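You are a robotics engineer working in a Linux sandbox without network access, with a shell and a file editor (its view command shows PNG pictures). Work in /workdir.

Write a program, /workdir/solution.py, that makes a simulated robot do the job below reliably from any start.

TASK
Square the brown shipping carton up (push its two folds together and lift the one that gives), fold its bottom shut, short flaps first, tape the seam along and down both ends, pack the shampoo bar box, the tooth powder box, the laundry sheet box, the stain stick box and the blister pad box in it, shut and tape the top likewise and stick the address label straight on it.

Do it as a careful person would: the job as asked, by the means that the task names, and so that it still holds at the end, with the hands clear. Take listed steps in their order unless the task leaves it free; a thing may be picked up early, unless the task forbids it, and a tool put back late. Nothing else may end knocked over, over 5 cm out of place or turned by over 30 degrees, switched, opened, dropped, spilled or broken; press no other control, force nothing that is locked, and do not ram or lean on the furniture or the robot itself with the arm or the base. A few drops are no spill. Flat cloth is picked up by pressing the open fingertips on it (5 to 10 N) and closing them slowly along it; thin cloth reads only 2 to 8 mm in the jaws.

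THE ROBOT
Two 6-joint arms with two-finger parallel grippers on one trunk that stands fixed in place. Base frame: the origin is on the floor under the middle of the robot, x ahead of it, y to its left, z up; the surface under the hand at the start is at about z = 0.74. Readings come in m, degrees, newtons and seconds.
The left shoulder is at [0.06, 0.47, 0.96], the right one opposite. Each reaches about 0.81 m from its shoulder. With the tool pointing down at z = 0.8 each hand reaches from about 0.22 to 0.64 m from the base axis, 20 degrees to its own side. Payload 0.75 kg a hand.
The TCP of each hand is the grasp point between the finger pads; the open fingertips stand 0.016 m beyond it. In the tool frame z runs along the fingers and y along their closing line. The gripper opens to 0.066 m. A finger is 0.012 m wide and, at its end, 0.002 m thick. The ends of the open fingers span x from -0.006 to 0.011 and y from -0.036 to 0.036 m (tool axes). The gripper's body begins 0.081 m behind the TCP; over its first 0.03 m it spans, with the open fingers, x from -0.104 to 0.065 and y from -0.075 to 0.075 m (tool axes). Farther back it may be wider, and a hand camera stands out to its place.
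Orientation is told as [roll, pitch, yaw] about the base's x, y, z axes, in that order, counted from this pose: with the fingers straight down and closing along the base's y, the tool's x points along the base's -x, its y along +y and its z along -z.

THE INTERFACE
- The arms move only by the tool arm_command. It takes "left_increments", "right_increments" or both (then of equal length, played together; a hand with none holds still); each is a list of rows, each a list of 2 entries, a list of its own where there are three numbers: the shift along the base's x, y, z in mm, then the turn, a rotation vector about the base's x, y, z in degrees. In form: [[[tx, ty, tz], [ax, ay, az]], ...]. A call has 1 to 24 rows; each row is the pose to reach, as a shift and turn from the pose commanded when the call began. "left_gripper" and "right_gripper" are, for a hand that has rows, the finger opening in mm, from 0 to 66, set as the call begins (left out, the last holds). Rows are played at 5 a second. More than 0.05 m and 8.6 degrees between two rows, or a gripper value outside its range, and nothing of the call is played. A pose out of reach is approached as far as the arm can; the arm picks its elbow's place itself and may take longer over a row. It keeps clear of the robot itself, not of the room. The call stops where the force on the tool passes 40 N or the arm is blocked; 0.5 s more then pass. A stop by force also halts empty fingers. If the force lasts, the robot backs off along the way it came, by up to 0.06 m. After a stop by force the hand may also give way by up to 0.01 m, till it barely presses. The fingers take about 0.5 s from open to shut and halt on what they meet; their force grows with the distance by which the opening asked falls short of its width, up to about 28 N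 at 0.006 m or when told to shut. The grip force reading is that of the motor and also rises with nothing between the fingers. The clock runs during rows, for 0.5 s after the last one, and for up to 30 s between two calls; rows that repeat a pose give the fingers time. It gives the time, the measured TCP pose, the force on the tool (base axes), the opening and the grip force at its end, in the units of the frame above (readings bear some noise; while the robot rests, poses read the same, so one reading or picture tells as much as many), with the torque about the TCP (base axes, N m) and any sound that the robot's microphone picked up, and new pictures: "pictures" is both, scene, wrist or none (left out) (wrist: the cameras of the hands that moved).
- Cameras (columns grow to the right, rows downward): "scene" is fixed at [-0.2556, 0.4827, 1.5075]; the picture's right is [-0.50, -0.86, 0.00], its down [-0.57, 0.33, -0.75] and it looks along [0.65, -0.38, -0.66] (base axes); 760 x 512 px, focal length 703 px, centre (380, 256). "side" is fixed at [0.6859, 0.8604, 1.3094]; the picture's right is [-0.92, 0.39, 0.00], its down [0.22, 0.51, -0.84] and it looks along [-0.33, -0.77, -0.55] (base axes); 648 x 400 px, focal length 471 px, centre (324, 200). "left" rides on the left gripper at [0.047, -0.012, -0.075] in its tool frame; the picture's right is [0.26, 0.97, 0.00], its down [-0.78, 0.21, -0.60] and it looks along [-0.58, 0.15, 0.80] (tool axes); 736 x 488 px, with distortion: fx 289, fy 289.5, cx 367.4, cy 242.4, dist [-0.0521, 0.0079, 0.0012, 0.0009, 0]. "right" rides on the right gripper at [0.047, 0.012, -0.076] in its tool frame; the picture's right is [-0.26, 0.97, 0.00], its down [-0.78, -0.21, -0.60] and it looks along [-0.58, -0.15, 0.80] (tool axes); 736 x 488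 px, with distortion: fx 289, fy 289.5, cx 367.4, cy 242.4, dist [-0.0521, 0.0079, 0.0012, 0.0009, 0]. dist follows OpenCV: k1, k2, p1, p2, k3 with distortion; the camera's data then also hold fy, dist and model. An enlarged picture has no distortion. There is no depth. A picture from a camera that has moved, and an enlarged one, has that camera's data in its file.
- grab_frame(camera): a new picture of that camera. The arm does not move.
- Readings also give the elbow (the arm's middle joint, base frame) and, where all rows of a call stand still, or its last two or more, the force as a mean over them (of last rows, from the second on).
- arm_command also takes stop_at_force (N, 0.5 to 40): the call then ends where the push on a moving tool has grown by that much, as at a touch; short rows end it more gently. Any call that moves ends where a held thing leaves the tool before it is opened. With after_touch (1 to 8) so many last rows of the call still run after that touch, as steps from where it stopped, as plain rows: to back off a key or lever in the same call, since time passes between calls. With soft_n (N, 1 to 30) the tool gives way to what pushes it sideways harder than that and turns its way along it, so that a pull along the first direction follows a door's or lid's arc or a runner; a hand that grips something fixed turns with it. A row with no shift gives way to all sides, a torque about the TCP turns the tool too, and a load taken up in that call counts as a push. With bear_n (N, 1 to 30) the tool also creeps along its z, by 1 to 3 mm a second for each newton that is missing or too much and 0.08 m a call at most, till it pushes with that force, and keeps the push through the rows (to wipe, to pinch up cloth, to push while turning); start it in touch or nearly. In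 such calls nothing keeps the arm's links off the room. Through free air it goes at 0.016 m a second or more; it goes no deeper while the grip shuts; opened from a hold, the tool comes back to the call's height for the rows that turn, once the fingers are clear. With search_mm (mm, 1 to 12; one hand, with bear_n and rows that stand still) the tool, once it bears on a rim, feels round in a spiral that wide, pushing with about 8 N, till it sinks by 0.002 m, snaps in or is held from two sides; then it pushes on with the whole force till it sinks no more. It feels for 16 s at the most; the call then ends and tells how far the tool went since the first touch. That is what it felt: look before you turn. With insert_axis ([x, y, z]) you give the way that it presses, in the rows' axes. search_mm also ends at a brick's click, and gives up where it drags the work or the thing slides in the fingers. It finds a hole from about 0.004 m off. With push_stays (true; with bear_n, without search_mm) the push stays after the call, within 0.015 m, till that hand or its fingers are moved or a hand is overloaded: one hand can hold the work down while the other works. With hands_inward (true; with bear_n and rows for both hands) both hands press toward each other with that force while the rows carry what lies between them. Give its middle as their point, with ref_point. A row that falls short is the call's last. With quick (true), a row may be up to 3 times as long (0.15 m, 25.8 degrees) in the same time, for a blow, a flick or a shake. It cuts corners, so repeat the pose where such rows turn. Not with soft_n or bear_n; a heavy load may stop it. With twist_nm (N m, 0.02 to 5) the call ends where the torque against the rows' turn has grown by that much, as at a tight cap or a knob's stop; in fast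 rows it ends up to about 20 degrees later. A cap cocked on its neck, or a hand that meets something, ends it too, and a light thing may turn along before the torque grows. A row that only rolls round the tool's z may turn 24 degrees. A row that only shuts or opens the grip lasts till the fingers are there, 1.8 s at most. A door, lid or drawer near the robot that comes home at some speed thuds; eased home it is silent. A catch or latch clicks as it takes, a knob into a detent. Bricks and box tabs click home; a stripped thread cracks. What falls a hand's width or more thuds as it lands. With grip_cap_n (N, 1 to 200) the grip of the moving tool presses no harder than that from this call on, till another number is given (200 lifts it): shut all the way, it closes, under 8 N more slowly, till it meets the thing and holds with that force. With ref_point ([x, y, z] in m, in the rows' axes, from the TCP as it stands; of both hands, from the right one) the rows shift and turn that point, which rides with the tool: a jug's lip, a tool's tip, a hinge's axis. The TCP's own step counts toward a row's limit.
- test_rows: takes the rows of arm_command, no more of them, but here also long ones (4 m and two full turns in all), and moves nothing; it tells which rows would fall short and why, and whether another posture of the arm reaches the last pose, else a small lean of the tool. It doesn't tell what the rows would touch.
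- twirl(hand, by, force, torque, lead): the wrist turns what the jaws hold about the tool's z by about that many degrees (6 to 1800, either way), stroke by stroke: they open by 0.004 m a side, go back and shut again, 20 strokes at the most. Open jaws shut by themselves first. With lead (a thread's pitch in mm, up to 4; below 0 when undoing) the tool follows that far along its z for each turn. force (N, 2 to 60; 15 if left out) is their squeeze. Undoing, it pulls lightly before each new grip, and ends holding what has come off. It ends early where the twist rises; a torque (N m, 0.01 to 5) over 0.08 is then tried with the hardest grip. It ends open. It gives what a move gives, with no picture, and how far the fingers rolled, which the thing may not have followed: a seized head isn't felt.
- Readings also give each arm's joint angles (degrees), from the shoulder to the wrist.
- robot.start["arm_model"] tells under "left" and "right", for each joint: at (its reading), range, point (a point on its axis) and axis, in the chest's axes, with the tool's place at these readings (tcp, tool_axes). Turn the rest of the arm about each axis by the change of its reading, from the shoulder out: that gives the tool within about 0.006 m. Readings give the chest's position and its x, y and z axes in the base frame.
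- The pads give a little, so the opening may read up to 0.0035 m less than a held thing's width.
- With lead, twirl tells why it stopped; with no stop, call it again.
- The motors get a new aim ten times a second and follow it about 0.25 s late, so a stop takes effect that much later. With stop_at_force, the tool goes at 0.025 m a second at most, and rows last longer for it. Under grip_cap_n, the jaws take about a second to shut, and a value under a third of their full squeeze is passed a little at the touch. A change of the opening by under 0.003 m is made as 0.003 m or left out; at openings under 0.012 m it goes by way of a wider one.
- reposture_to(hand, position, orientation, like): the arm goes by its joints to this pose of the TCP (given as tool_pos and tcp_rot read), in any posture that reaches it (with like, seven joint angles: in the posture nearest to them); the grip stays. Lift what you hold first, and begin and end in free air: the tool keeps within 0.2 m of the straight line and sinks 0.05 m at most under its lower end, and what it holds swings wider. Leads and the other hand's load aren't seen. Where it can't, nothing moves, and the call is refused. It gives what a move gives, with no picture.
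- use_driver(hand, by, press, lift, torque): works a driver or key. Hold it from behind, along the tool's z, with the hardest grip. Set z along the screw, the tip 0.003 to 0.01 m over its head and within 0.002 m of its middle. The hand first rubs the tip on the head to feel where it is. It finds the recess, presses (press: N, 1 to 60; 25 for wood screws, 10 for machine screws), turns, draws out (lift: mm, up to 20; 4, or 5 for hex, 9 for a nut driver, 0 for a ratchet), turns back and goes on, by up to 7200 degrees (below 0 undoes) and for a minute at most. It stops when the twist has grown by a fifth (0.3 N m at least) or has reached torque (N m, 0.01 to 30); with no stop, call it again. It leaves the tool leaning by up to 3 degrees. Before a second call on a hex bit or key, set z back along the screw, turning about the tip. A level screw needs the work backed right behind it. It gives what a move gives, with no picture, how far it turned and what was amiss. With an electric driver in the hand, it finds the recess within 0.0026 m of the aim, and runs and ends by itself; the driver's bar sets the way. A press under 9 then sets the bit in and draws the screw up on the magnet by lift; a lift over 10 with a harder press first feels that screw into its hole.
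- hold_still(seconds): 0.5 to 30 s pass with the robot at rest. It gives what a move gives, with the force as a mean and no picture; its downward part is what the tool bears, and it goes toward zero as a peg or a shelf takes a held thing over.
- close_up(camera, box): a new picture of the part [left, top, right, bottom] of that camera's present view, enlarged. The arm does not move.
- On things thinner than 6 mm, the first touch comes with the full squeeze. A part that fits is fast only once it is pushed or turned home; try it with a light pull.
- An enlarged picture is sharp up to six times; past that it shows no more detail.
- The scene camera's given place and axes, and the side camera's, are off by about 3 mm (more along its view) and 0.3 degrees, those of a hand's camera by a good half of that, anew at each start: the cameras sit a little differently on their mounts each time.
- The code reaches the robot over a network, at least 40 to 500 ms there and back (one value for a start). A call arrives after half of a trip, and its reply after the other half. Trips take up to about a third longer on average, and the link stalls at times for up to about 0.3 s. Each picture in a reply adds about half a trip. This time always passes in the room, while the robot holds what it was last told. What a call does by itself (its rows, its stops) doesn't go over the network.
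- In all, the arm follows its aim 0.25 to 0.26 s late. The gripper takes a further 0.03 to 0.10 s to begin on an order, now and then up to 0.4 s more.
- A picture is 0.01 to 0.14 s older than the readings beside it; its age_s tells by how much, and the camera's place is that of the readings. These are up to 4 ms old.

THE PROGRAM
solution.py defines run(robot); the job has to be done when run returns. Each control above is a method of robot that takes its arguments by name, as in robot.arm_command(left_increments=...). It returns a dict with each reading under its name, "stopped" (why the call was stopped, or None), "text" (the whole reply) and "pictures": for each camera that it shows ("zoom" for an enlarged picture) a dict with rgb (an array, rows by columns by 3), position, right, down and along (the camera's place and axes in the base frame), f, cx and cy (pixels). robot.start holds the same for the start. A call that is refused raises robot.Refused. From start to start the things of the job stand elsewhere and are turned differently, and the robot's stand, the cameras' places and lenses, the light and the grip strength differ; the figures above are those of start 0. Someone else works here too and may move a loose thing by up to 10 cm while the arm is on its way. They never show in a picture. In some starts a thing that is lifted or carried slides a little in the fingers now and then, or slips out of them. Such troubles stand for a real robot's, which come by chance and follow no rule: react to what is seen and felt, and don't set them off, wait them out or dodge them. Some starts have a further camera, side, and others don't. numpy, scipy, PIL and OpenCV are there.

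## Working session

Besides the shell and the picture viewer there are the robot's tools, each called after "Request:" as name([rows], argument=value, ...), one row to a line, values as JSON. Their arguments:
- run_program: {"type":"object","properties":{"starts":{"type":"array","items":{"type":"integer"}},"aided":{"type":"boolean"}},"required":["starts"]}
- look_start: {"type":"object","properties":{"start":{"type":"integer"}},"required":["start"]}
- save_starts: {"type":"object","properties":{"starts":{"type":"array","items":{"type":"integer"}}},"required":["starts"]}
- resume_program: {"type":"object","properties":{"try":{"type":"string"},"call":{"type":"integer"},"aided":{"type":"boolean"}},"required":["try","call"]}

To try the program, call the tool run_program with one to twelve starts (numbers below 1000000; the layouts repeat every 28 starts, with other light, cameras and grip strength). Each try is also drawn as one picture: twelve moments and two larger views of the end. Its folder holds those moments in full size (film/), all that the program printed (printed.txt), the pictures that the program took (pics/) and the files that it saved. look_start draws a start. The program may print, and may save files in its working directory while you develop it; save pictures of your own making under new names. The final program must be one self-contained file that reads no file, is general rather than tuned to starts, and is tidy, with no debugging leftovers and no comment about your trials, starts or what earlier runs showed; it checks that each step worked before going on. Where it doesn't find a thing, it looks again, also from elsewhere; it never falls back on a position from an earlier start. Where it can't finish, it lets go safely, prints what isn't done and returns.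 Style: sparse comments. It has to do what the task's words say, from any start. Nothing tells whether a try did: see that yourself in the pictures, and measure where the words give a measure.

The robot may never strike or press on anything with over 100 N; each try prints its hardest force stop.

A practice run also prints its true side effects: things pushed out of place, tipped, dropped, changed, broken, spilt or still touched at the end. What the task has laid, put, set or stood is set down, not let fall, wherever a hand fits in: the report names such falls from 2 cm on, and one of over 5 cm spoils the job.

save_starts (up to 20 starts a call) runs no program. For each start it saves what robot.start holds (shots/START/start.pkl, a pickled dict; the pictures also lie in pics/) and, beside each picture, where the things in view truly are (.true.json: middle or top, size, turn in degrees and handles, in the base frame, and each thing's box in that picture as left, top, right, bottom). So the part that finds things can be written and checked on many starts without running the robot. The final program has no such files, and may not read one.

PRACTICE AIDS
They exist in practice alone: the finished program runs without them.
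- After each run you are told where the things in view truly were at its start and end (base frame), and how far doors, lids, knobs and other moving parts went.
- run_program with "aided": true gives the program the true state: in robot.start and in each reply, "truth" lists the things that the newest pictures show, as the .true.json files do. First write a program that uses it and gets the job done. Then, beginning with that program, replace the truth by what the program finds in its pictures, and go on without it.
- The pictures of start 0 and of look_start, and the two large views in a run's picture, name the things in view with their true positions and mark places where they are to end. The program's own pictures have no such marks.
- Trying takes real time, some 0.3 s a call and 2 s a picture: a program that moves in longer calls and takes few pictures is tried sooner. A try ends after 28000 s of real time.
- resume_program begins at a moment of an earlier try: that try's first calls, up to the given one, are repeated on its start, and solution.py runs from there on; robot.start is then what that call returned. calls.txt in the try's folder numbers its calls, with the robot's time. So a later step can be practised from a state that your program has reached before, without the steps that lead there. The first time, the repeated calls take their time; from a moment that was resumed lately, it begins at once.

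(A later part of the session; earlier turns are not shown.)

```bash
cd /workdir; cat src/a_base.py src/c_cam.py src/e_fit.py; cat /tmp/t5.py; cat /tmp/t4.py
```

```text
"""Erects a flat carton, tapes its bottom, packs five boxes, tapes its top and labels it."""
from contextlib import suppress
from functools import cached_property, partial
from itertools import cycle, islice

import cv2
import numpy as np
from scipy.spatial import cKDTree
from scipy.spatial.transform import Rotation

X, Y, Z = np.eye(3)
TOOL0 = np.diag([-1.0, 1.0, -1.0])
HANDS = ("left", "right")
TABLE = 0.74


def vec(*a):
    return np.array(a, float)


def unit(v):
    v = np.asarray(v, float)
    return v / (np.linalg.norm(v) + 1e-12)


def norm(v):
    return float(np.linalg.norm(v))


def grid(*axes):
    return np.stack(np.meshgrid(*axes, indexing="ij"), -1).reshape(-1, len(axes))


def sincos(degrees):
    return np.sin(np.radians(degrees)), np.cos(np.radians(degrees))


def rot(axis, degrees):
    return from_rotvec(unit(axis) * degrees)


def rotvec(R):
    return Rotation.from_matrix(R).as_rotvec(degrees=True)


def from_rotvec(v):
    return cv2.Rodrigues(np.radians(np.array(v, float)))[0]


def wrap(a, period=360.0):
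    return (a + period / 2) % period - period / 2


def heading(v):
    return float(np.degrees(np.arctan2(v[1], v[0])))


def toward(azimuth, dip=0.0):
    a, d = np.radians([azimuth, dip])
    return vec(np.cos(a) * np.cos(d), np.sin(a) * np.cos(d), -np.sin(d))


class Pose:
    def __init__(self, p, R=None):
        self.p = np.array(p, float)
        self.R = np.eye(3) if R is None else np.array(R, float)

    @property
    def yaw(self):
        return heading(self.R[:, 0])

    def __matmul__(self, o):
        if isinstance(o, Pose):
            return Pose(self.p + self.R @ o.p, self.R @ o.R)
        return np.asarray(o, float) @ self.R.T + self.p

    def inv(self):
        return Pose(-self.R.T @ self.p, self.R.T)

    def moved(self, d):
        return Pose(self.p + d, self.R)

    def turned(self, axis, degrees, about=None):
        R = rot(axis, degrees)
        c = self.p if about is None else np.asarray(about, float)
        return Pose(c + R @ (self.p - c), R @ self.R)

    def blend(self, o, s):
        return Pose(self.p + s * (o.p - self.p), from_rotvec(s * rotvec(o.R @ self.R.T)) @ self.R)

    def gap(self, o):
        return norm(o.p - self.p), norm(rotvec(o.R @ self.R.T))


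def level(x, y, z, yaw):
    return Pose((x, y, z), rot(Z, yaw))


def aim(fingers, closing):
    """Tool axes with z along `fingers` and y as near to `closing` as can be."""
    z = unit(fingers)
    y = unit(np.asarray(closing, float) - z * np.dot(closing, z))
    return np.column_stack([np.cross(y, z), y, z])


def from_rpy(rpy):
    return Rotation.from_euler("xyz", rpy, degrees=True).as_matrix() @ TOOL0


class Block:
    """A cuboid."""

    CORNERS = grid(*[(-0.5, 0.5)] * 3)

    def __init__(self, pose, size):
        self.pose, self.size = pose if isinstance(pose, Pose) else Pose(pose), np.array(size, float)

    def at(self, frame):
        return Block(frame @ self.pose, self.size)

    def distance(self, points):
        d = np.abs((points - self.pose.p) @ self.pose.R) - self.size / 2
        return np.linalg.norm(np.maximum(d, 0), axis=-1) + np.minimum(d.max(-1), 0)

    def corners(self):
        return self.pose @ (self.CORNERS * self.size)
BARE, WHITE, BROWN, ORANGE, RED, YELLOW, GREEN, TEAL, BLUE, PINK, DARK, UNSEEN = range(12)
TABLE_COLOUR = vec(204, 188, 157)


def hue_chart():
    """The colour class by log(red / green) and log(blue / green), counted from the bare table's."""
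    lines = [((0, 0), (0.015, -0.07)), ((-0.05, 0.12), (-0.1, 0.17)), ((0.15, -0.22), (0.22, -0.56)),
             ((0.33, -0.7), (0.45, -2.9)), ((0.75, -0.1), (1.4, -1.1)), ((0.04, -0.4), (0.12, -2.9)),
             ((-0.24, -0.07), (-1, -0.85)), ((-0.32, 0.13), (-1.9, 0.1)), ((-0.24, 0.3), (-1.2, 0.7)),
             ((0.2, 0.18), (0.5, 0.3))]
    tree = cKDTree(np.vstack([np.linspace(a, b, 60) for a, b in lines]))
    return (tree.query(grid(np.arange(-200, 200), np.arange(-300, 100)) / 100)[1] // 60).astype(np.uint8).reshape(400, 400)


HUES = hue_chart()


def weigh(*pairs):
    """Per colour class: how much it speaks for a thing or against it."""
    weights = np.zeros(12, np.float32)
    for kinds, weight in pairs:
        weights[np.array(kinds)] = weight
    return weights


class View:
    """A picture without distortion, with its camera."""

    def __init__(self, picture, name):
        self.name, self.rgb = name, np.asarray(picture["rgb"])
        axes = np.column_stack([picture[k] for k in ("right", "down", "along")])
        self.told = Pose(picture["position"], Rotation.from_matrix(axes).as_matrix())
        self.f, self.c = vec(picture["f"], picture.get("fy", picture["f"])), vec(picture["cx"], picture["cy"])
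        self.size = vec(self.rgb.shape[1], self.rgb.shape[0])
        self.pose, self.slack, self.table, self.hidden = self.told, 5, TABLE_COLOUR, []
        if np.any(picture.get("dist")):
            K = np.array([[self.f[0], 0, self.c[0]], [0, self.f[1], self.c[1]], [0, 0, 1]])
            self.rgb = cv2.undistort(self.rgb, K, np.array(picture["dist"], float))

    def depth(self, points):
        return (points - self.pose.p) @ self.pose.R[:, 2]

    def steepness(self, points):
        d = self.pose.p - points
        return np.maximum(d[..., 2], 0) / np.linalg.norm(d, axis=-1)

    def project(self, points, pose=None):
        pose = pose or self.pose
        p = (np.asarray(points, float) - pose.p) @ pose.R
        return np.clip(p[..., :2] / np.maximum(p[..., 2:], 1e-4), -9, 9) * self.f + self.c

    def sample(self, image, pixels, outside=0, how=cv2.INTER_LINEAR):
        px = np.asarray(pixels, np.float32)
        flat = px.reshape(-1, px.shape[-2], 2)
        got = cv2.remap(image, flat[..., 0], flat[..., 1], how, borderMode=cv2.BORDER_CONSTANT, borderValue=outside)
        return got.reshape(px.shape[:-1] + image.shape[2:])

    def kinds_at(self, points):
        return self.sample(self.kinds, self.project(points), UNSEEN, cv2.INTER_NEAREST)

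    @cached_property
    def logs(self):
        return np.log(cv2.GaussianBlur(self.rgb.astype(np.float32), (0, 0), 0.6) + 4)

    @cached_property
    def colours(self):
        f = self.logs - np.log(self.table + 4).astype(np.float32)
        a, b = (np.clip(100 * (f[..., k] - f[..., 1]) + zero + 0.5, 0, 399).astype(int) for k, zero in ((0, 200), (2, 300)))
        kinds = HUES[a, b]
        dimmest = vec(-0.85, -0.7, -1.2, -1.2, -1.2, -1.1, -1.3, -1.1, -0.85, -1.1)
        return np.where(f.max(2) < dimmest[kinds], np.uint8(DARK), kinds)

    @cached_property
    def kinds(self):
        kinds = self.colours.copy()
        for points in self.hidden:
            cv2.fillConvexPoly(kinds, cv2.convexHull(self.project(points).astype(np.int32)), UNSEEN)
        return kinds


def table_colour(views):
    """The commonest pale colour on the table's plane."""
    spots = grid(np.arange(0.3, 0.66, 0.01), np.arange(-0.6, 0.6, 0.01), [TABLE])
    f = np.vstack([v.sample(v.logs, v.project(spots)) for v in views])
    hue = f[:, [0, 2]] - f[:, 1:2]
    if np.sum(f[:, 1] > np.log(254)) > 0.1 * np.sum(f[:, 1] > 4.5):
        return 1.5 * TABLE_COLOUR
    pale = (f[:, 1] > 4.5) & (np.abs(hue - (0.07, -0.19)) < (0.11, 0.12)).all(1)
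    if pale.sum() < 30:
        return views[0].table
    f, hue = f[pale], hue[pale]
    crowd = cKDTree(hue).query_ball_point(hue[::7], 0.02, return_length=True)
    return np.exp(np.median(f[np.abs(hue - hue[::7][crowd.argmax()]).max(1) < 0.03], 0)) - 4
def refine(residuals, x, spread, scale, rounds=2, worth=1):
    """Robust Gauss-Newton fit of x, held near 0 by its spread."""
    x = np.array(x, float)
    for _ in range(rounds):
        r = residuals(x)
        J = np.column_stack([(residuals(x + 0.01 * d) - r) / 0.01 for d in np.eye(len(x))])
        step = np.zeros(len(x))
        for _ in range(5):
            w = worth / (1 + ((r + J @ step) / scale) ** 2) / scale ** 2
            H = J.T @ (J * w[:, None]) + np.diag(spread ** -2.0)
            step = -np.linalg.solve(H, J.T @ (w * r) + x / spread ** 2)
        x += step
    return x, np.sqrt(np.diag(np.linalg.inv(H)))


class Outline:
    """Points on the edges of some blocks, and where pictures show the rim of their silhouette."""

    def __init__(self, blocks, weights, spacing):
        self.weights, rows = weights, []
        for k, block in enumerate(blocks):
            for axis, bit in enumerate((4, 2, 1)):
                n = round(block.size[axis] / spacing)
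                rows += [(8 * k + a, 8 * k + a + bit, (i + 0.5) / n) for a in range(8) if not a & bit for i in range(n)]
        self.a, self.b, self.s = map(np.array, zip(*rows))

    def points(self, blocks):
        corners = np.vstack([b.corners() for b in blocks])
        return corners[self.a] + self.s[:, None] * (corners[self.b] - corners[self.a])

    def rim(self, view, blocks, off):
        """Which points lie on the silhouette's rim, their pixels, outward normals and pixels per mm."""
        corners, points = np.vstack([b.corners() for b in blocks]), self.points(blocks)
        both, part = np.vstack([points, corners]), np.r_[self.a, :len(corners)] // 8
        depth, px = view.depth(both), view.project(both)
        mask = np.zeros(view.rgb.shape[:2], np.uint8)
        for k in range(len(blocks)):
            hull = px[(part == k) & (depth > 0.02)]
            if len(hull) > 2:
                cv2.fillConvexPoly(mask, cv2.convexHull((16 * hull).astype(np.int32)), 1, shift=4)
        px, depth = px[:len(points)], depth[:len(points)]
        t = view.project(points + 0.01 * (corners[self.b] - corners[self.a])) - px
        n = t[:, ::-1] * (1, -1) / (np.linalg.norm(t, axis=1, keepdims=True) + 1e-9)
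        side = np.subtract(*(view.sample(mask, px + d * n, 9, cv2.INTER_NEAREST).astype(int) for d in (-1.7, 1.7)))
        k = np.nonzero((np.abs(side) == 1) & (depth > 0.04))[0]
        zoom = view.f[0] / depth[k] / 1000
        n = n[k] * side[k, None]
        return k, px[k] + zoom[:, None] * off[:2] + n * off[2], n, zoom

    def across(self, view, px, n, steps):
        return self.weights[view.sample(view.kinds, px[:, None] + steps[..., None] * n[:, None], UNSEEN, cv2.INTER_NEAREST)]

    def find(self, view, blocks, off, reach):
        """Look across the rim, as far as `reach` mm, for where the thing's colours give way to others."""
        k, px, n, zoom = self.rim(view, blocks, off)
        if not len(k):
            return k, px, n, zoom
        pitch = np.maximum(reach * zoom, 3)[:, None] / 12
        steps = np.arange(-19.5, 20) * pitch
        total = np.cumsum(self.across(view, px, n, steps), 1)
        inner, outer = (total[:, 6:-6] - total[:, :-12]) / 6, (total[:, 12:] - total[:, 6:-6]) / 6
        places = steps[:, 6:-6] + pitch / 2
        best, rows = ((inner - outer) * (1 - 0.4 * (places / pitch / 14) ** 2)).argmax(1), np.arange(len(k))
        good = (inner[rows, best] > 0.45) & (outer[rows, best] < -0.45)
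        return k[good], (px + places[rows, best, None] * n)[good], n[good], zoom[good]

    def agreement(self, views, blocks, offs):
        """The share of the rim in sight that the pictures bear out, and how many points do."""
        good = bad = 0
        for view, off in zip(views, offs):
            k, px, n, zoom = self.rim(view, blocks, off)
            if len(k):
                inner, outer = self.across(view, px, n, np.maximum(4 * zoom, 2.5)[:, None] * (-1, 1)).T
                good, bad = good + np.sum((inner > 0) & (outer < 0)), bad + np.sum((inner < 0) | (outer > 0.9))
        return good / (good + bad + 3), good


class Fit:
    """Blocks, placed by some parameters, fitted to their silhouettes. A picture may be a little off or its colours bleed."""

    def __init__(self, views, shape, spread, weights, reach=25, spacing=0.012, foot=1.0):
        outline, m = Outline(shape(np.zeros(len(spread))), weights, spacing), len(spread)
        spread = np.r_[spread, np.ravel([(v.slack, v.slack, 0.7) for v in views])]
        x = np.zeros(len(spread))
        for far in [reach] + [r for r in (40, 25, 15, 9, 5, 4) if r <= reach]:
            blocks = shape(x[:m])
            seen = [outline.find(v, blocks, off, far) for v, off in zip(views, x[m:].reshape(-1, 3))]
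            points = outline.points(blocks)
            slopes = np.array([(outline.points(shape(x[:m] + 0.1 * d)) - points) / 0.1 for d in np.eye(m)])

            def residuals(y, x=x):
                moved = points + np.tensordot(y[:m] - x[:m], slopes, 1)
                return np.concatenate([(((v.project(moved[k]) - px) * n).sum(1) + off[2]) / zoom + n @ off[:2]
                                       for v, (k, px, n, zoom), off in zip(views, seen, y[m:].reshape(-1, 3))])

            trust = np.where(points[:, 2] < TABLE + 0.012, foot, 1)
            worth = np.concatenate([trust[k] * np.minimum(zoom, 1) * 15 / (len(k) + 30) for k, px, n, zoom in seen])
            x, doubt = refine(residuals, x, spread, max(far / 3, 1.5), 1, worth)
        self.x, self.doubt, self.offs = x[:m], doubt[:m], x[m:].reshape(-1, 3)
        self.share, self.support = outline.agreement(views, shape(self.x), self.offs)


class Plan:
    """The table from above, in cells."""

    CELL = 0.004
    XS, YS = np.arange(0.12, 0.92, CELL), np.arange(-0.8, 0.8, CELL)

    @classmethod
    def spots(cls, z):
        return grid(cls.XS, cls.YS, [z]).reshape(len(cls.XS), -1, 3)

    @classmethod
    def evidence(cls, views, weights, z):
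        """What the pictures say of each cell at that height. Steep views count most."""
        spots = cls.spots(z)
        votes = np.array([weights[v.kinds_at(spots)] for v in views])
        say = np.array([v.steepness(spots) ** 2 for v in views]) * (votes != 0)
        return ((votes * say).sum(0) / (say.sum(0) + 0.15)).astype(np.float32)

    @classmethod
    def search(cls, evidence, blocks, yaws, count=1, setting=None):
        """The likeliest places (x, y, yaw) for the footprint of the blocks, which stands out from its setting."""
        radius = max(np.linalg.norm(b.corners()[:, :2], axis=1).max() for b in blocks + [setting or blocks[0]])
        half = int((radius + 0.012) / cls.CELL) + 1
        span, scores = cls.CELL * np.arange(-half, half + 1), []
        for yaw in yaws:
            cells = grid(span, span, [0]) @ rot(Z, yaw)
            gap = lambda b: b.distance(cells + b.pose.p[2] * Z).reshape(len(span), -1)
            off = np.min([gap(b) for b in blocks], 0)
            inside, around = off <= 0, (off > 0) & (gap(setting) < 0 if setting else off < 0.012)
            kernel = inside / inside.sum() - (1 if setting else 0.5) * around / around.sum()
            scores.append(cv2.filter2D(evidence, -1, kernel.astype(np.float32), borderType=cv2.BORDER_CONSTANT))
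        best, turn, places = np.max(scores, 0), np.argmax(scores, 0), []
        for _ in range(count):
            i, j = np.unravel_index(best.argmax(), best.shape)
            places.append((cls.XS[i], cls.YS[j], yaws[turn[i, j]]))
            best[max(i - 10, 0):i + 11, max(j - 10, 0):j + 11] = -9
        return places

    @classmethod
    def read(cls, chart, points):
        i, j = (np.clip(np.rint((points[..., k] - axis[0]) / cls.CELL).astype(int), 0, len(axis) - 1)
                for k, axis in enumerate((cls.XS, cls.YS)))
        return chart[i, j]
exec(open('tools/cases.py').read().split('if __name__')[0])
plain=best_of
def best_of(fits,*a):
    fits=list(fits); got=plain(fits,*a)
    flat=max([f.share for f in fits if len(f.x)==3]+[0]); lean=max([f.share for f in fits if len(f.x)==6]+[0])
    best_of.txt='n %d flat %.2f lean %.2f'%(len(fits),flat,lean)+(' took %.2f/%d'%(got.share,got.support) if got else '')
    return got
for c in cases([79],'find_gun'):
    if len(c['a'])>1 and c['a'][1]:
        V=c['views'](); g=find_gun(V,*c['a']); t=c['truth'].get('red tape gun'); w=c['want']
        e=g and w and norm(g.p-w.p)
        if not g or e>0.008 or abs(wrap(g.yaw-w.yaw))>5 or os.environ.get('ALL'): print(c['tag'],g and (r0(g.p,1000),round(g.yaw),g.R[2]),'true',r0(w.p,1000),round(w.yaw),t.get('tilt'),best_of.txt)
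exec(open('tools/cases.py').read().split('if __name__')[0])
plain=best_of
def best_of(fits,*a):
    fits=list(fits); ok=sorted(fits,key=lambda f:-f.share)
    flat=max([f.share for f in fits if len(f.x)==3]+[0]); lean=max([f.share for f in fits if len(f.x)==6]+[0])
    got=plain(fits,*a); print('   n',len(fits),'flat %.2f lean %.2f'%(flat,lean),end=' ')
    return got
for c in cases([73,74,75],'find_gun'):
    if len(c['a'])>1 and c['a'][1]:
        t=time.time(); V=c['views'](); g=find_gun(V,*c['a']); print(c['tag'],len(V),g and (r0(g.p,1000),round(g.yaw),g.R[2]),'%.1fs'%(time.time()-t))
```

```bash
cd /workdir; cat src/o_job.py src/d_robot.py; cat exp/dev.py exp/drop3.py exp/nohelp.py build.sh; ls runs | tail -8; ls tools exp
```

```text
class Job(Packing):
    def __init__(self, robot):
        super().__init__(robot)
        self.squaring = cycle(SQUARING)
        self.gun_place, self.grip, self.label_turn = None, HANGING, None

    def steps(self):
        def closing(side):
            return [(f"fold the {side}'s short flaps", self.fold_short), (f"bend the {side}'s long flaps in", self.break_long),
                    (f"shut the {side}", self.shut_long), (f"tape the {side}'s first half", self.tape_half),
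                    ("turn the carton", partial(self.shove, -180)), (f"tape the {side}'s second half", self.tape_half)]

        return [("learn the arms", self.learn_arms), ("find the things", self.survey), ("make room", self.make_room),
                ("square the carton up", self.square), ("stand it on end", self.stand), *closing("bottom"),
                ("lay the carton over", self.lay_over), ("set it upright", self.set_upright),
                *[(f"pack the {name} box", partial(self.pack, name)) for name in STOWAGE], *closing("top"),
                ("lay the label on", self.lay_label), ("press it down", self.press_label)]

    def open_free_hands(self, jaws):
        free = [name for name, arm in self.arms.items() if not arm.cargo]
        if free:
            self.move(grip=dict.fromkeys(free, jaws), rest=2, may_stop=True, grip_cap_n=200)

    def back_off(self):
        """Take the hands away from whatever they touch."""
        self.move(push=each(0), rest=2, may_stop=True)
        for arm in self.arms.values():
            if arm.cargo not in (None, "label") and arm.width < 0.012:
                if arm.cargo == "gun":
                    self.gun_fell, self.gun = True, level(*(arm.pose @ self.grip.p)[:2], GUN_LEVEL, self.gun.yaw)
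                arm.empty()
        self.open_free_hands(50)
        ways = []
        for arm in self.arms.values():
            back = arm.goal.moved((0.01 * Z - 0.03 * arm.goal.R[:, 2]) * (arm.goal.p[2] < 1.02))
            rise = max(np.clip(back.p[2] + 0.1, 0.98, 1.1) - back.p[2], 0)
            ways.append([back, arm.drawn_in(back.moved(rise * Z))])
        if self.move(*ways, speed=0.08, may_stop=True):
            self.left.make_sure()
            self.right.make_sure()

    def unload(self):
        """Put back what the hands hold."""
        for arm in self.arms.values():
            if arm.cargo == "gun":
                self.put_gun()
            if arm.cargo in self.boxes:
                self.put_down(arm, self.boxes[arm.cargo])

    def recover(self, before):
        """Free the hands and see how things stand. The carton may still be as it was before the step."""
        self.back_off()
        self.unload()
        if self.carton:
            try:
                self.see_carton(skew=15 if self.flat else 5, flaps=15, others=[before] if before else [])
            except Trouble:
                self.carton = None if self.flat else self.carton
                raise
        if self.gun_fell:
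            self.see_gun()
            if self.gun_place and np.any(np.array(self.gun.gap(self.gun_place)) > (0.02, 10)):
                self.take_gun()
                self.put_gun()
            self.gun_fell = False

    def attempt(self, step):
        """Gives None once the step has worked, else what went wrong last."""
        before = self.carton
        for k in range(5):
            try:
                if k:
                    self.recover(before)
                step()
                return None
            except (Trouble, self.robot.Refused) as trouble:
                why = str(trouble)
        return why

    def let_go(self):
        """Put back what the hands hold, or else lower it till it rests."""
        with suppress(Trouble, self.robot.Refused):
            self.back_off()
            self.unload()
        for arm in self.arms.values():
            if arm.cargo:
                low = arm.goal.moved((TABLE + 0.03 - arm.goal.p[2]) * Z)
                self.move(**{arm.name: low}, speed=0.025, may_stop=True, stop_at_force=20)
                arm.empty()
        self.back_off()

    def work(self):
        steps = self.steps()
        for k, (_, step) in enumerate(steps):
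            why = self.attempt(step)
            if why:
                with suppress(self.robot.Refused):
                    self.let_go()
                print(f"Gave up: {why}. Not done:", "; ".join(what for what, _ in steps[k:]))
                return


def run(robot):
    Job(robot).work()
class Trouble(Exception):
    """A step did not work."""


def each(value):
    return dict.fromkeys(HANDS, value)


class Machine:
    """Moves both arms."""

    def __init__(self, robot):
        self.robot = robot
        self.arms = {name: Arm(name, robot.start) for name in HANDS}
        self.left, self.right = self.arms.values()
        self.stopped, self.rips = None, 0

    def obstacles(self):
        return []

    def touch_with(self, left, right=None):
        self.left.point, self.right.point = vec(*left), vec(*(right or left))

    def move(self, left=None, right=None, speed=0.15, turn=37.0, grip=None, push=None, rest=0, may_stop=False, **options):
        """Take the hands along their poses, leg by leg in step (m/s, degrees/s). By hand: grip in mm, push in N at the end."""
        grip = dict(grip or {})
        push = {name: (self.arms[name].push, np.zeros(3) + force) for name, force in (push or {}).items()}
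        paths = {name: [] for name in [*grip, *push]}
        paths.update({name: [p] if isinstance(p, Pose) else list(p) for name, p in zip(HANDS, (left, right)) if p is not None})
        legs = max(1, *map(len, paths.values()))
        for name, path in paths.items():
            path.insert(0, self.arms[name].goal)
            path += [path[-1]] * (legs + 1 - len(path))
        gaps = np.array([[path[k].gap(path[k + 1]) for k in range(legs)] for path in paths.values()])
        marks = np.r_[0, np.cumsum((gaps / (0.2 * vec(speed, turn))).max((0, 2)) + 1e-6)]
        marks *= max([1] + [norm(b - a) / 3 / marks[-1] for a, b in push.values()])
        tail = min(0.25 * marks[-1], 0.3) if marks[-1] > 0.5 else 0
        times = np.linspace(0, marks[-1] - tail, int(np.ceil(marks[-1] - tail - 1e-3)) + 1)[1:].tolist()
        times += [marks[-1]] * (rest + (tail > 0 or not times))
        arms = [self.arms[name] for name in paths]
        rows = [[arm.sent for arm in arms]]
        for time in times:
            s = np.interp(time, marks, np.arange(legs + 1))
            k = min(int(s), legs - 1)
            for name, (old, new) in push.items():
                self.arms[name].push = old + (new - old) * time / marks[-1]
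            last, row = rows[-1], [arm.command(paths[arm.name][k].blend(paths[arm.name][k + 1], s - k)) for arm in arms]
            parts = int(max((a.gap(b) / vec(0.048, 8.4)).max() for a, b in zip(last, row))) + 1
            rows += [[a.blend(b, (n + 1) / parts) for a, b in zip(last, row)] for n in range(parts)]
        for first in range(1, len(rows), 24):
            call = dict(options)
            for arm, poses in zip(arms, zip(*rows[first:first + 24])):
                call[arm.name + "_increments"] = [[(1000 * (p.p - arm.sent.p)).tolist(), rotvec(p.R @ arm.sent.R.T).tolist()]
                                                  for p in poses]
                arm.sent = poses[-1]
                if arm.name in grip:
                    call[arm.name + "_gripper"] = float(grip.pop(arm.name))
            reply = self.robot.arm_command(**call)
            self.stopped = reply.get("stopped") or ("out of reach" if "out of reach" in reply["text"] else None)
            self.rips += "rip" in str(reply.get("heard"))
            for arm in self.arms.values():
                arm.read(reply)
                if self.stopped:
                    arm.push = vec(0, 0, 0)
                    arm.resume()
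            if self.stopped and may_stop:
                return False
            if self.stopped:
                raise Trouble(f"the arms were stopped: {self.stopped}")
        return True

    def both(self, pairs, **options):
        """Move both hands at the card. It may slip off a finger on the way."""
        for _ in range(2):
            if self.move(*zip(*pairs), may_stop=True, **options):
                return
            if "left the tool" not in self.stopped:
                raise Trouble(f"the arms were stopped: {self.stopped}")
            pairs = pairs[-1:]
        self.move(*zip(*pairs), **options)

    def settle(self, *arms, within=0.0008, tries=1):
        """Bring free hands exactly to their goals."""
        for _ in range(tries):
            off = [arm for arm in arms if norm(arm.lag) > within]
            for arm in off:
                if norm(arm.lag) > 0.018:
                    raise Trouble(f"something is in the {arm.name} hand's way")
                arm.learn()
            if off:
                self.move(**{arm.name: arm.goal for arm in off})

    def feel(self, *arms, first=0.006, reach=0.02, step=0.003):
        """Step the hands down until each is held up."""
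        free = {arm: (arm.goal, arm.tip[2]) for arm in arms}
        for far in np.arange(first, reach + step / 2, step):
            self.move(**{arm.name: pose.moved(-far * Z) for arm, (pose, _) in free.items()}, speed=0.025)
            free = {arm: start for arm, start in free.items() if far - (start[1] - arm.tip[2]) < 0.0025}
            if not free:
                return True
        return False

    def route(self, arm, goal):
        """The way by the joints to a pose or to joint angles, arched over what is in the way."""
        here = arm.chain.solve(arm.goal, arm.aim + arm.offset)[0]
        there = arm.chain.solve(goal)[0] if isinstance(goal, Pose) else goal
        steps, blocks, arches = np.linspace(0, 1, 25), self.obstacles(), []
        path = [arm.chain.forward(here + s * (there - here)) for s in steps]
        path = [p.moved(max(0, min(path[0].p[2], path[-1].p[2]) - p.p[2]) * Z) for p in path]
        need = min(0.025, *(arm.room(p, arm.width, blocks)[0] - 0.002 for p in (path[0], path[-1])))
        for height in np.arange(0, 0.2, 0.04):
            arch = [p.moved(height * min(1, 5 * s, 5 - 5 * s) * Z) for p, s in zip(path, steps)]
            arches.append((min(arm.room(p, arm.width, blocks)[0] for p in arch[1:-1]) - 0.02 * height, arch))
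            if arches[-1][0] + 0.02 * height >= need:
                break
        return max(arches, key=lambda a: a[0])[1][1:]

    def swing(self, left=None, right=None, **options):
        paths = {name: self.route(self.arms[name], goal) for name, goal in zip(HANDS, (left, right)) if goal is not None}
        self.move(**paths, **{"speed": 0.2, **options})
        for name in paths:
            self.arms[name].make_sure()
import json, pickle, time, sys, base64, copy, traceback
from scipy.optimize import least_squares
T0 = time.time()
LOG = open('log.txt', 'w')
HELP, UNTIL, STATES = True, None, {}
def log(*a):
    print(*a, file=LOG, flush=True)
np.set_printoptions(precision=4, suppress=True, linewidth=200)
def r1(v, k=1): return np.round(np.array(v) * k, 1).tolist()
def r0(v, k=1): return np.round(np.array(v) * k).astype(int).tolist()
def brief(o):
    if isinstance(o, tuple): return 'share %.2f' % o[3]
    p = getattr(o, 'pose', o)
    return '%s/%.0f' % (r0(p.p, 1000), p.yaw) + (' corner %.0f flaps %s' % (o.corner, r0(o.upper)) if isinstance(o, Carton) else '')
def caller():
    f = sys._getframe(2)
    while f.f_code.co_name in ('move', 'both', 'swing', 'settle', 'feel', 'unwind', 'carry_gun', '<lambda>', 'watch'): f = f.f_back
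    return '%s:%d' % (f.f_code.co_name, f.f_lineno - f.f_code.co_firstlineno)
class Spy:
    def __init__(s, robot): s.r = robot; s.start = robot.start; s.Refused = robot.Refused; s.n = 0; s.truth = {}; s.age = {}; s.last = robot.start; s.note(robot.start)
    def note(s, r):
        for t in r.get('truth') or []:
            k = t['name'].replace('brown shipping carton', 'C').strip(); s.truth[k] = t; s.age[k] = s.n
        if 'left_tool_pos' in r: s.last = r
    def __getattr__(s, name):
        def f(**k):
            r = getattr(s.r, name)(**k); s.n += 1; s.note(r)
            return r
        return f
class Dev(Job):
    def __init__(s, robot):
        spy = Spy(robot)
        if STATES:
            spy.start = dict(robot.start, pictures={c: spy.grab_frame(camera=c)['pictures'][c] for c in ('scene', 'side')})
        super().__init__(spy); s.truth = s.robot.truth; s.states = {}; s.err = vec(0, 0, 0); s.cases = []; s.k0 = 0
        for name in ('find_flat', 'find_carton', 'find_box', 'find_gun', 'find_label', 'calibrate', 'find_held_gun'): globals()[name] = s.checked(name, globals()[name])
        held = find_held_label
        def told(view, pinch):
            got = held(view, pinch); log('  held label', got and (r0(got[0], 1000), r1(got[1]))); s.keep('find_held_label', [view], (pinch,), {}, None)
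            return got
        globals()['find_held_label'] = told
        plain = share_of
        def logged(views, block, *colours):
            got = plain(views, block, *colours); who = sys._getframe(1).f_code.co_name
            if who in ('still_there', 'take_gun', 'is_labelled', 'line_up_label'): log('  share', who, '%.2f' % got)
            return got
        globals()['share_of'] = logged
        if STATES: s.thaw(STATES[min(STATES, key=lambda k: norm(s.fixed['scene'].pose.p - k))])
    def freeze(s):
        arms = {h: {k: v for k, v in vars(a).items() if k not in ('chain', 'told', 'q', 'width', 'force')} for h, a in s.arms.items()}
        own = {k: v for k, v in vars(s).items() if k not in ('robot', 'arms', 'left', 'right', 'fixed', 'states', 'cases', 'truth', 'bare', 'last_view')}
        def plain(v):
            if isinstance(v, (Pose, Block, Carton)): return (type(v).__name__, plain(vars(v)))
            if isinstance(v, np.ndarray): return ('arr', v.tolist())
            if isinstance(v, dict): return {k: plain(x) for k, x in v.items()}
            if isinstance(v, (list, tuple)): return [plain(x) for x in v]
            return v.item() if isinstance(v, np.generic) else v
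        bare = base64.b64encode(np.packbits(s.bare)).decode() if hasattr(s, 'bare') else None
        return plain(dict(arms=arms, own=own, n=s.robot.n, truth=s.truth, bare=bare, cam=s.fixed['scene'].pose.p))
    def thaw(s, state):
        def back(v):
            if isinstance(v, tuple):
                if v[0] == 'arr': return np.array(v[1])
                o = object.__new__(globals()[v[0]]); vars(o).update(back(v[1])); return o
            if isinstance(v, dict): return {k: back(x) for k, x in v.items()}
            return [back(x) for x in v] if isinstance(v, list) else v
        state = back(state)
        for h, a in s.arms.items(): vars(a).update(state['arms'][h])
        vars(s).update(state['own']); s.robot.n += state['n']
        if state['bare']: s.bare = np.unpackbits(np.frombuffer(base64.b64decode(state['bare']), np.uint8))[:len(Plan.XS) * len(Plan.YS)].reshape(len(Plan.XS), -1) > 0
        for k, v in state['truth'].items(): s.truth.setdefault(k, v); s.robot.age.setdefault(k, 0)
    def steps(s):
        all = super().steps()
        def wrapped(k, what, step):
            def f():
                s.k0 = k; s.states[s.robot.n] = s.freeze()
                log('==== [%d] %d %s t=%.0f rt=%.0f' % (s.robot.n, k, what, s.robot.last['t'], time.time() - T0)); s.done()
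                try: step()
                except (Trouble, s.robot.Refused) as e:
                    log('!!!! [%d] %s: %s' % (s.robot.n, what, str(e)[:200])); raise
            return f
        return [(what, wrapped(k, what, step)) for k, (what, step) in enumerate(all)][s.k0:UNTIL]
    def show(s, tag='', hands=HANDS):
        r = s.robot.last
        out = '[%d] %s %s' % (s.robot.n, tag, r.get('stopped') or '')
        for h in hands:
            a = s.arms[h]; p = a.pose
            out += ' | %s %s d=%s r=%s F=%s w=%.1f q=%s' % (h[0], r0(p.p, 1000), r1(-a.lag, 1000), r1(rotvec(p.R @ a.goal.R.T)), r0(r[h + '_ft_force']), a.width * 1000, r0(a.q))
        out += ' # ' + s.state()
        if s.right.cargo == 'gun': out += s.t_roller()
        extra = [l for l in r['text'].split('\n') if l and not l.startswith(('left_', 'right_', 'chest', 't:', 'stop', 'truth')) and 'joints allow' not in l]
        if extra: out += ' || ' + ' | '.join(extra)[:200]
        log(out.replace(', ', ' '))
    def move(s, left=None, right=None, **k):
        try: return super().move(left, right, **k)
        finally: s.show(caller(), [h for h, p in zip(HANDS, (left, right)) if p is not None or h in (k.get('grip') or {}) or h in (k.get('push') or {})])
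    def is_packed(s, name):
        got = super().is_packed(name); v = s.last_view; t = s.truth.get(name + ' box'); C = s.carton.pose
        floor = C @ grid(np.arange(-0.115, 0.116, 0.003), np.arange(-0.08, 0.081, 0.003), [-0.01])
        p = t and C.inv() @ (np.array(t['centre']) + s.err); want = bool(t and abs(p[0]) < 0.12 and abs(p[1]) < 0.085)
        log('  packed', name, got, np.bincount(v.kinds_at(floor), minlength=12).tolist(), t and (r0(p, 1000), t['yaw'], t.get('tilt')), 'BAD' * bool(got != want))
        return want if HELP and t else got
    def tape_wall(s, rise):
        before = s.rips; super().tape_wall(rise); log('  wall rips', s.rips - before)
    def see_tape(s):
        got = super().see_tape(); log('NOTE' if got.any() and sys._getframe(1).f_lineno - sys._getframe(1).f_code.co_firstlineno > 10 else ' ', 'tape', ''.join('#.'[int(b)] for b in got))
        return got
    def pull_in(s, arm, name, far):
        log('NOTE pull', name, arm.name, r0(s.boxes[name].pose.p, 1000), r0(far, 1000)); super().pull_in(arm, name, far)
    def recover(s, before):
        log('==== [%d] %d recover t=%.0f rt=%.0f' % (s.robot.n, s.k0, s.robot.last['t'], time.time() - T0)); s.look(hands=())
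        try: super().recover(before)
        except (Trouble, s.robot.Refused) as e:
            log('!!!! [%d] recover: %s' % (s.robot.n, str(e)[:200])); raise
    def picture(s, *a, **k):
        v = super().picture(*a, **k); v.n = s.robot.n; s.last_view = v
        return v
    def state(s):
        T = s.truth; end = 'top' if s.k0 > 12 else 'bottom'
        out = 'f=' + '/'.join('%.0f' % T['C %s %s flap' % (k, end)]['now'] if 'C %s %s flap' % (k, end) in T else '?' for k in ('front', 'right', 'back', 'left'))
        if 'C left wall' in T: out += ' c=%.0f' % T['C left wall']['now']
        if 'C' in T: t = T['C']; out += ' C=%s/%d/%d' % (r0(t['centre'], 1000), t['yaw'], t.get('tilt', 0))
        return out
    def true_flat(s):
        th = s.truth
        if 'C' in th and s.robot.age['C'] >= s.robot.n - 6 or 'C left wall' not in th: t = th['C']; F = level(*t['centre'][:2], 0.74, t['yaw'])
        else: t = th['C left wall']; R = rot(Z, heading(t['axis']) + 90); F = Pose(vec(*t['centre'][:2], 0.74) + 0.035 * R[:, 0], R)
        return F @ Pose((0.085, 0, 0))
    def true_carton(s, guess):
        T = {k: t for k, t in s.truth.items() if s.robot.age[k] > s.robot.n - 4}; names = ['front', 'right', 'back', 'left']
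        th = next((t['now'] if 'back' not in k else 180 - t['now'] for k, t in T.items() if k.endswith('wall')), s.truth['C left wall']['now'])
        best = None
        for S in (np.eye(3), rot(Z, 180), rot(X, 180), rot(Y, 180)):
            def make(x): return Carton(Pose(guess.pose.p + x[:3], from_rotvec(x[3:]) @ guess.pose.R @ S), th)
            def res(x):
                c, out = make(x), []
                for k, n in enumerate(names):
                    t = T.get('C' if k == 0 else 'C %s wall' % n)
                    if t: out += list(c.hinge(k) @ vec(0, CARD / 2, -(HALF_SHORT if k % 2 else HALF_LONG)) - t['centre'])
                    for end, w in ((1, 'bottom'), (-1, 'top')):
                        t = T.get('C %s %s flap' % (n, w))
                        if t: out += list(c.hinge(k, end) @ Pose((0, CARD / 2, 0), rot(X, t['now'])) @ vec(0, 0, FLAP / 2) - t['centre'])
                return np.r_[out, x[3:] * 1e-4]
            f = least_squares(res, np.zeros(6), x_scale=[.001] * 3 + [1] * 3, max_nfev=8)
            if best is None or f.cost < best[0].cost: best = f, make(f.x), S
        f, c, S = best
        ang = {e: [s.truth.get('C %s %s flap' % (n, w), {'now': 0})['now'] for n in names] for e, w in ((1, 'bottom'), (-1, 'top'))}
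        order = [(0, -1, 0), (1, 0, 0), (0, 1, 0), (-1, 0, 0)]
        perm = [order.index(tuple(np.rint(S @ o).astype(int))) for o in order]; e = int(round(S[2, 2]))
        return Carton(Pose(c.pose.p, c.pose.R @ S), th if e > 0 else 180 - th, np.array(ang[e])[perm], np.array(ang[-e])[perm])
    def checked(s, name, f):
        def g(views, *a, **k):
            t0 = time.process_time(); got = f(views, *a, **k); dt = time.process_time() - t0
            want, what, T = None, name, s.truth
            if not T: log('  see', name, 'NONE' if not got else brief(got)); s.keep(name, views if isinstance(views, list) else [views], a[:2], k, None) if name != 'calibrate' else None; return got
            if name == 'calibrate':
                F = s.true_flat(); s.err = (got[0].p - F.p)
                log('  cal', r1(s.err, 1000), r1(got[0].yaw - F.yaw), 'share %.2f' % got[3], [r1(o) for o in got[1].values()]); s.keep(name, views, (None, a[1]), k, F)
                return got
            if name == 'find_held_gun':
                want = s.true_held(); s.keep(name, [views], a, k, want)
                tell = lambda H: '%s/%.0f/%.0f' % (r0(H.p, 1000), np.degrees(np.arctan2(-H.R[0, 0], H.R[2, 0])), np.degrees(np.arcsin(H.R[1, 0])))
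                e = got and want and a[0].R @ (got @ ROLLER - want @ ROLLER)
                log('  see held', got and tell(got), 'true', want and tell(want), 'roller err', got and want and r0(e, 1000), '%.1fs' % dt)
                return want if HELP and want and (not got or norm(e) > 0.015) else got
            if name == 'find_flat': want = s.true_flat()
            if name == 'find_carton': want = s.true_carton(a[0])
            if name == 'find_gun' and 'red tape gun' in T: t = T['red tape gun']; want = level(*t['centre'], t['yaw'])
            if name == 'find_label' and 'address label' in T: t = T['address label']; want = level(*t['centre'], t['yaw'] + 90)
            if name == 'find_box':
                what = k.get('name') or a[0]; t = T.get(what + ' box'); near = a[1] if len(a) > 1 else None
                if t: want = Block(level(*t['centre'], t['yaw'] + (180 if near and abs(wrap(t['yaw'] - near.pose.yaw)) > 90 else 0)), BOXES[what][1])
            s.keep(name, views, a[:2], k, want)
            if want is None: log('  see', what, 'no truth', bool(got)); return got
            want = copy.copy(want); P = lambda o: getattr(o, 'pose', o)
            if isinstance(want, Pose): want = want.moved(s.err)
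            else: want.pose = want.pose.moved(s.err)
            out = '  see %s %s/%.0f ' % (what, r0(P(want).p, 1000), P(want).yaw); bad = not got
            if got:
                d, turn = P(got).p - P(want).p, wrap(P(got).yaw - P(want).yaw, 180 if name == 'find_box' else 360)
                out += 'err %s/%.1f' % (r1(d, 1000), turn); bad = norm(d) > 0.015 or abs(turn) > 8
                if name == 'find_carton': out += ' corner %.0f(%.0f) flaps %s(%s)' % (got.corner, want.corner, r0(got.upper), r0(want.upper))
            log(out, 'BAD' if got and bad else 'NONE' if bad else '', '%.1fs' % dt)
            return want if bad and HELP and (name != 'find_carton' or norm(rotvec(want.pose.R.T @ a[0].pose.R) * (abs(a[0].pose.R[2]) < 0.5)) < 15) else got
        return g
    def keep(s, name, views, a, k, want):
        def plain(v):
            if isinstance(v, (Pose, Block, Carton)): return (type(v).__name__, {k: plain(x) for k, x in vars(v).items()})
            if isinstance(v, dict): return {k: plain(x) for k, x in v.items()}
            return [plain(x) for x in v] if isinstance(v, (list, tuple)) else v
        meta = [{k: plain(x) for k, x in vars(v).items() if k in ('n', 'name', 'pose', 'slack', 'table', 'hidden', 'q', 'mount')} for v in views]
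        s.cases.append(dict(f=name, step=s.k0, views=meta, a=plain(a), k=plain(k), want=plain(want), err=s.err, truth=dict(s.truth)))
    def done(s):
        pickle.dump(s.states, open('states.pkl', 'wb')); pickle.dump(s.cases, open('cases.pkl', 'wb'))
    def t_roller(s):
        g = s.truth.get('red tape gun')
        if not g or s.robot.age['red tape gun'] < s.robot.n or not s.carton: return ''
        H = s.true_held(); L = s.carton.pose.inv() @ s.right.pose @ H
        return ' held=%s/%.0f/%.0f roller=%s' % (r0(H.p, 1000), np.degrees(np.arctan2(-H.R[0, 0], H.R[2, 0])), np.degrees(np.arcsin(H.R[1, 0])), r0(L @ ROLLER - TOP * Z, 1000))
    def true_held(s):
        g = s.truth.get('red tape gun')
        if not g or s.robot.age['red tape gun'] < s.robot.n - 4: return None
        P = s.right.pose; c = P.inv() @ (np.array(g['centre']) + s.err); a = P.R.T @ unit(np.array(g['centre']) - g['handles'][0])
        dip, side = np.degrees(np.arctan2(-a[0], a[2])), np.degrees(np.arcsin(a[1])) - 9.9
        return Pose(c, aim(toward(0, dip), Y).T @ rot(Z, side))
def run(robot):
    d = Dev(robot)
    try: d.work()
    except Exception: log(traceback.format_exc()); print('CRASH')
    finally: d.states[d.robot.n] = d.freeze(); d.done(); log('end', d.robot.n, d.robot.last['t'], time.time() - T0)
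HELP = False
plain_steps, plain_move = Job.steps, Machine.move
def release(s):
    plain_move(s, grip={'right': 34}, rest=4, may_stop=True)
    plain_move(s, right=s.right.goal.moved(0.02 * Z - 0.09 * s.right.goal.R[:, 2]), may_stop=True)
    plain_move(s, grip={'right': 0}, rest=3, may_stop=True)
    raise Trouble("dropped on purpose")
def move(s, left=None, right=None, **k):
    cut = getattr(s, 'cut', None)
    if cut and isinstance(right, list) and len(right) == cut[0] and s.right.cargo == 'gun':
        s.cut = None; plain_move(s, right=right[:cut[1]], **k); release(s)
    return plain_move(s, left, right, **k)
Machine.move = move
def drop_steps(s):
    rng = np.random.default_rng(int(abs(s.fixed['scene'].pose.p[0]) * 1e5))
    def drop(k):
        def f():
            if k in s.dropped: return
            s.dropped.add(k); s.cut = (12, int(rng.integers(1, 9))) if k == 2 else (8, int(rng.integers(4, 9)))
            log('NOTE cut', s.cut); s.take_gun(); s.carry_gun(s.roller_at(0.08, 0, 0.09))
        return f
    s.dropped = set()
    return plain_steps(s)[:8] + [("drop %d" % k, drop(k)) for k in range(3)]
Job.steps = drop_steps
HELP = False
#!/bin/bash
# usage: build.sh exp/file.py  (dev build)
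cd /workdir; for f in src/*.py exp/dev.py "$@"; do cat $f; echo; echo; done > solution.py; python3 -m py_compile solution.py
079_start30
079_start37
079_start41
079_start42
079_start45
079_start47
079_start52
079_start54
exp:
dev.py
drop.py
drop2.py
drop3.py
e1.py
e10.py
e11.py
e12.py
e13.py
e14.py
e15.py
e16.py
e17.py
e18.py
e19.py
e2.py
e20.py
e21.py
e22.py
e23.py
e24.py
e25.py
e26.py
e27.py
e28.py
e29.py
e3.py
e30.py
e31.py
e32.py
e33.py
e34.py
e4.py
e5.py
e6.py
e7.py
e8.py
e8a.py
e9.py
geo.py
gun.py
keep.py
label.py
nohelp.py
noside.py
once.py
state.py
until.py

tools:
an1.py
an2.py
an3.py
an4.py
an5.py
an6.py
an7.py
cases.py
ckpt.py
colstat.py
colstat2.py
d_cal.py
d_close.py
d_fork.py
d_fork2.py
d_fork3.py
d_gun.py
d_gun2.py
d_gun3.py
d_pick.py
d_slot.py
d_stand.py
d_tape.py
d_tape2.py
d_twist.py
d_wall.py
ends.py
ev.sh
felt.py
fq.py
gunlog.sh
last.sh
layouts.py
layouts2.py
layouts3.py
lg.sh
lib.py
maps.py
mkworld.py
mock.py
mockall.sh
mont.py
pic.py
pics.py
plane.py
raw.py
rect.py
servo2.py
st.sh
stiff.py
strip.py
sub.py
t_cal.py
t_find.py
t_gunlift.py
t_held.py
t_ik.py
t_keep.py
t_lab.py
t_lab2.py
t_lab3.py
tape.py
tri.py
world.json
wrap.py
zm.sh
```

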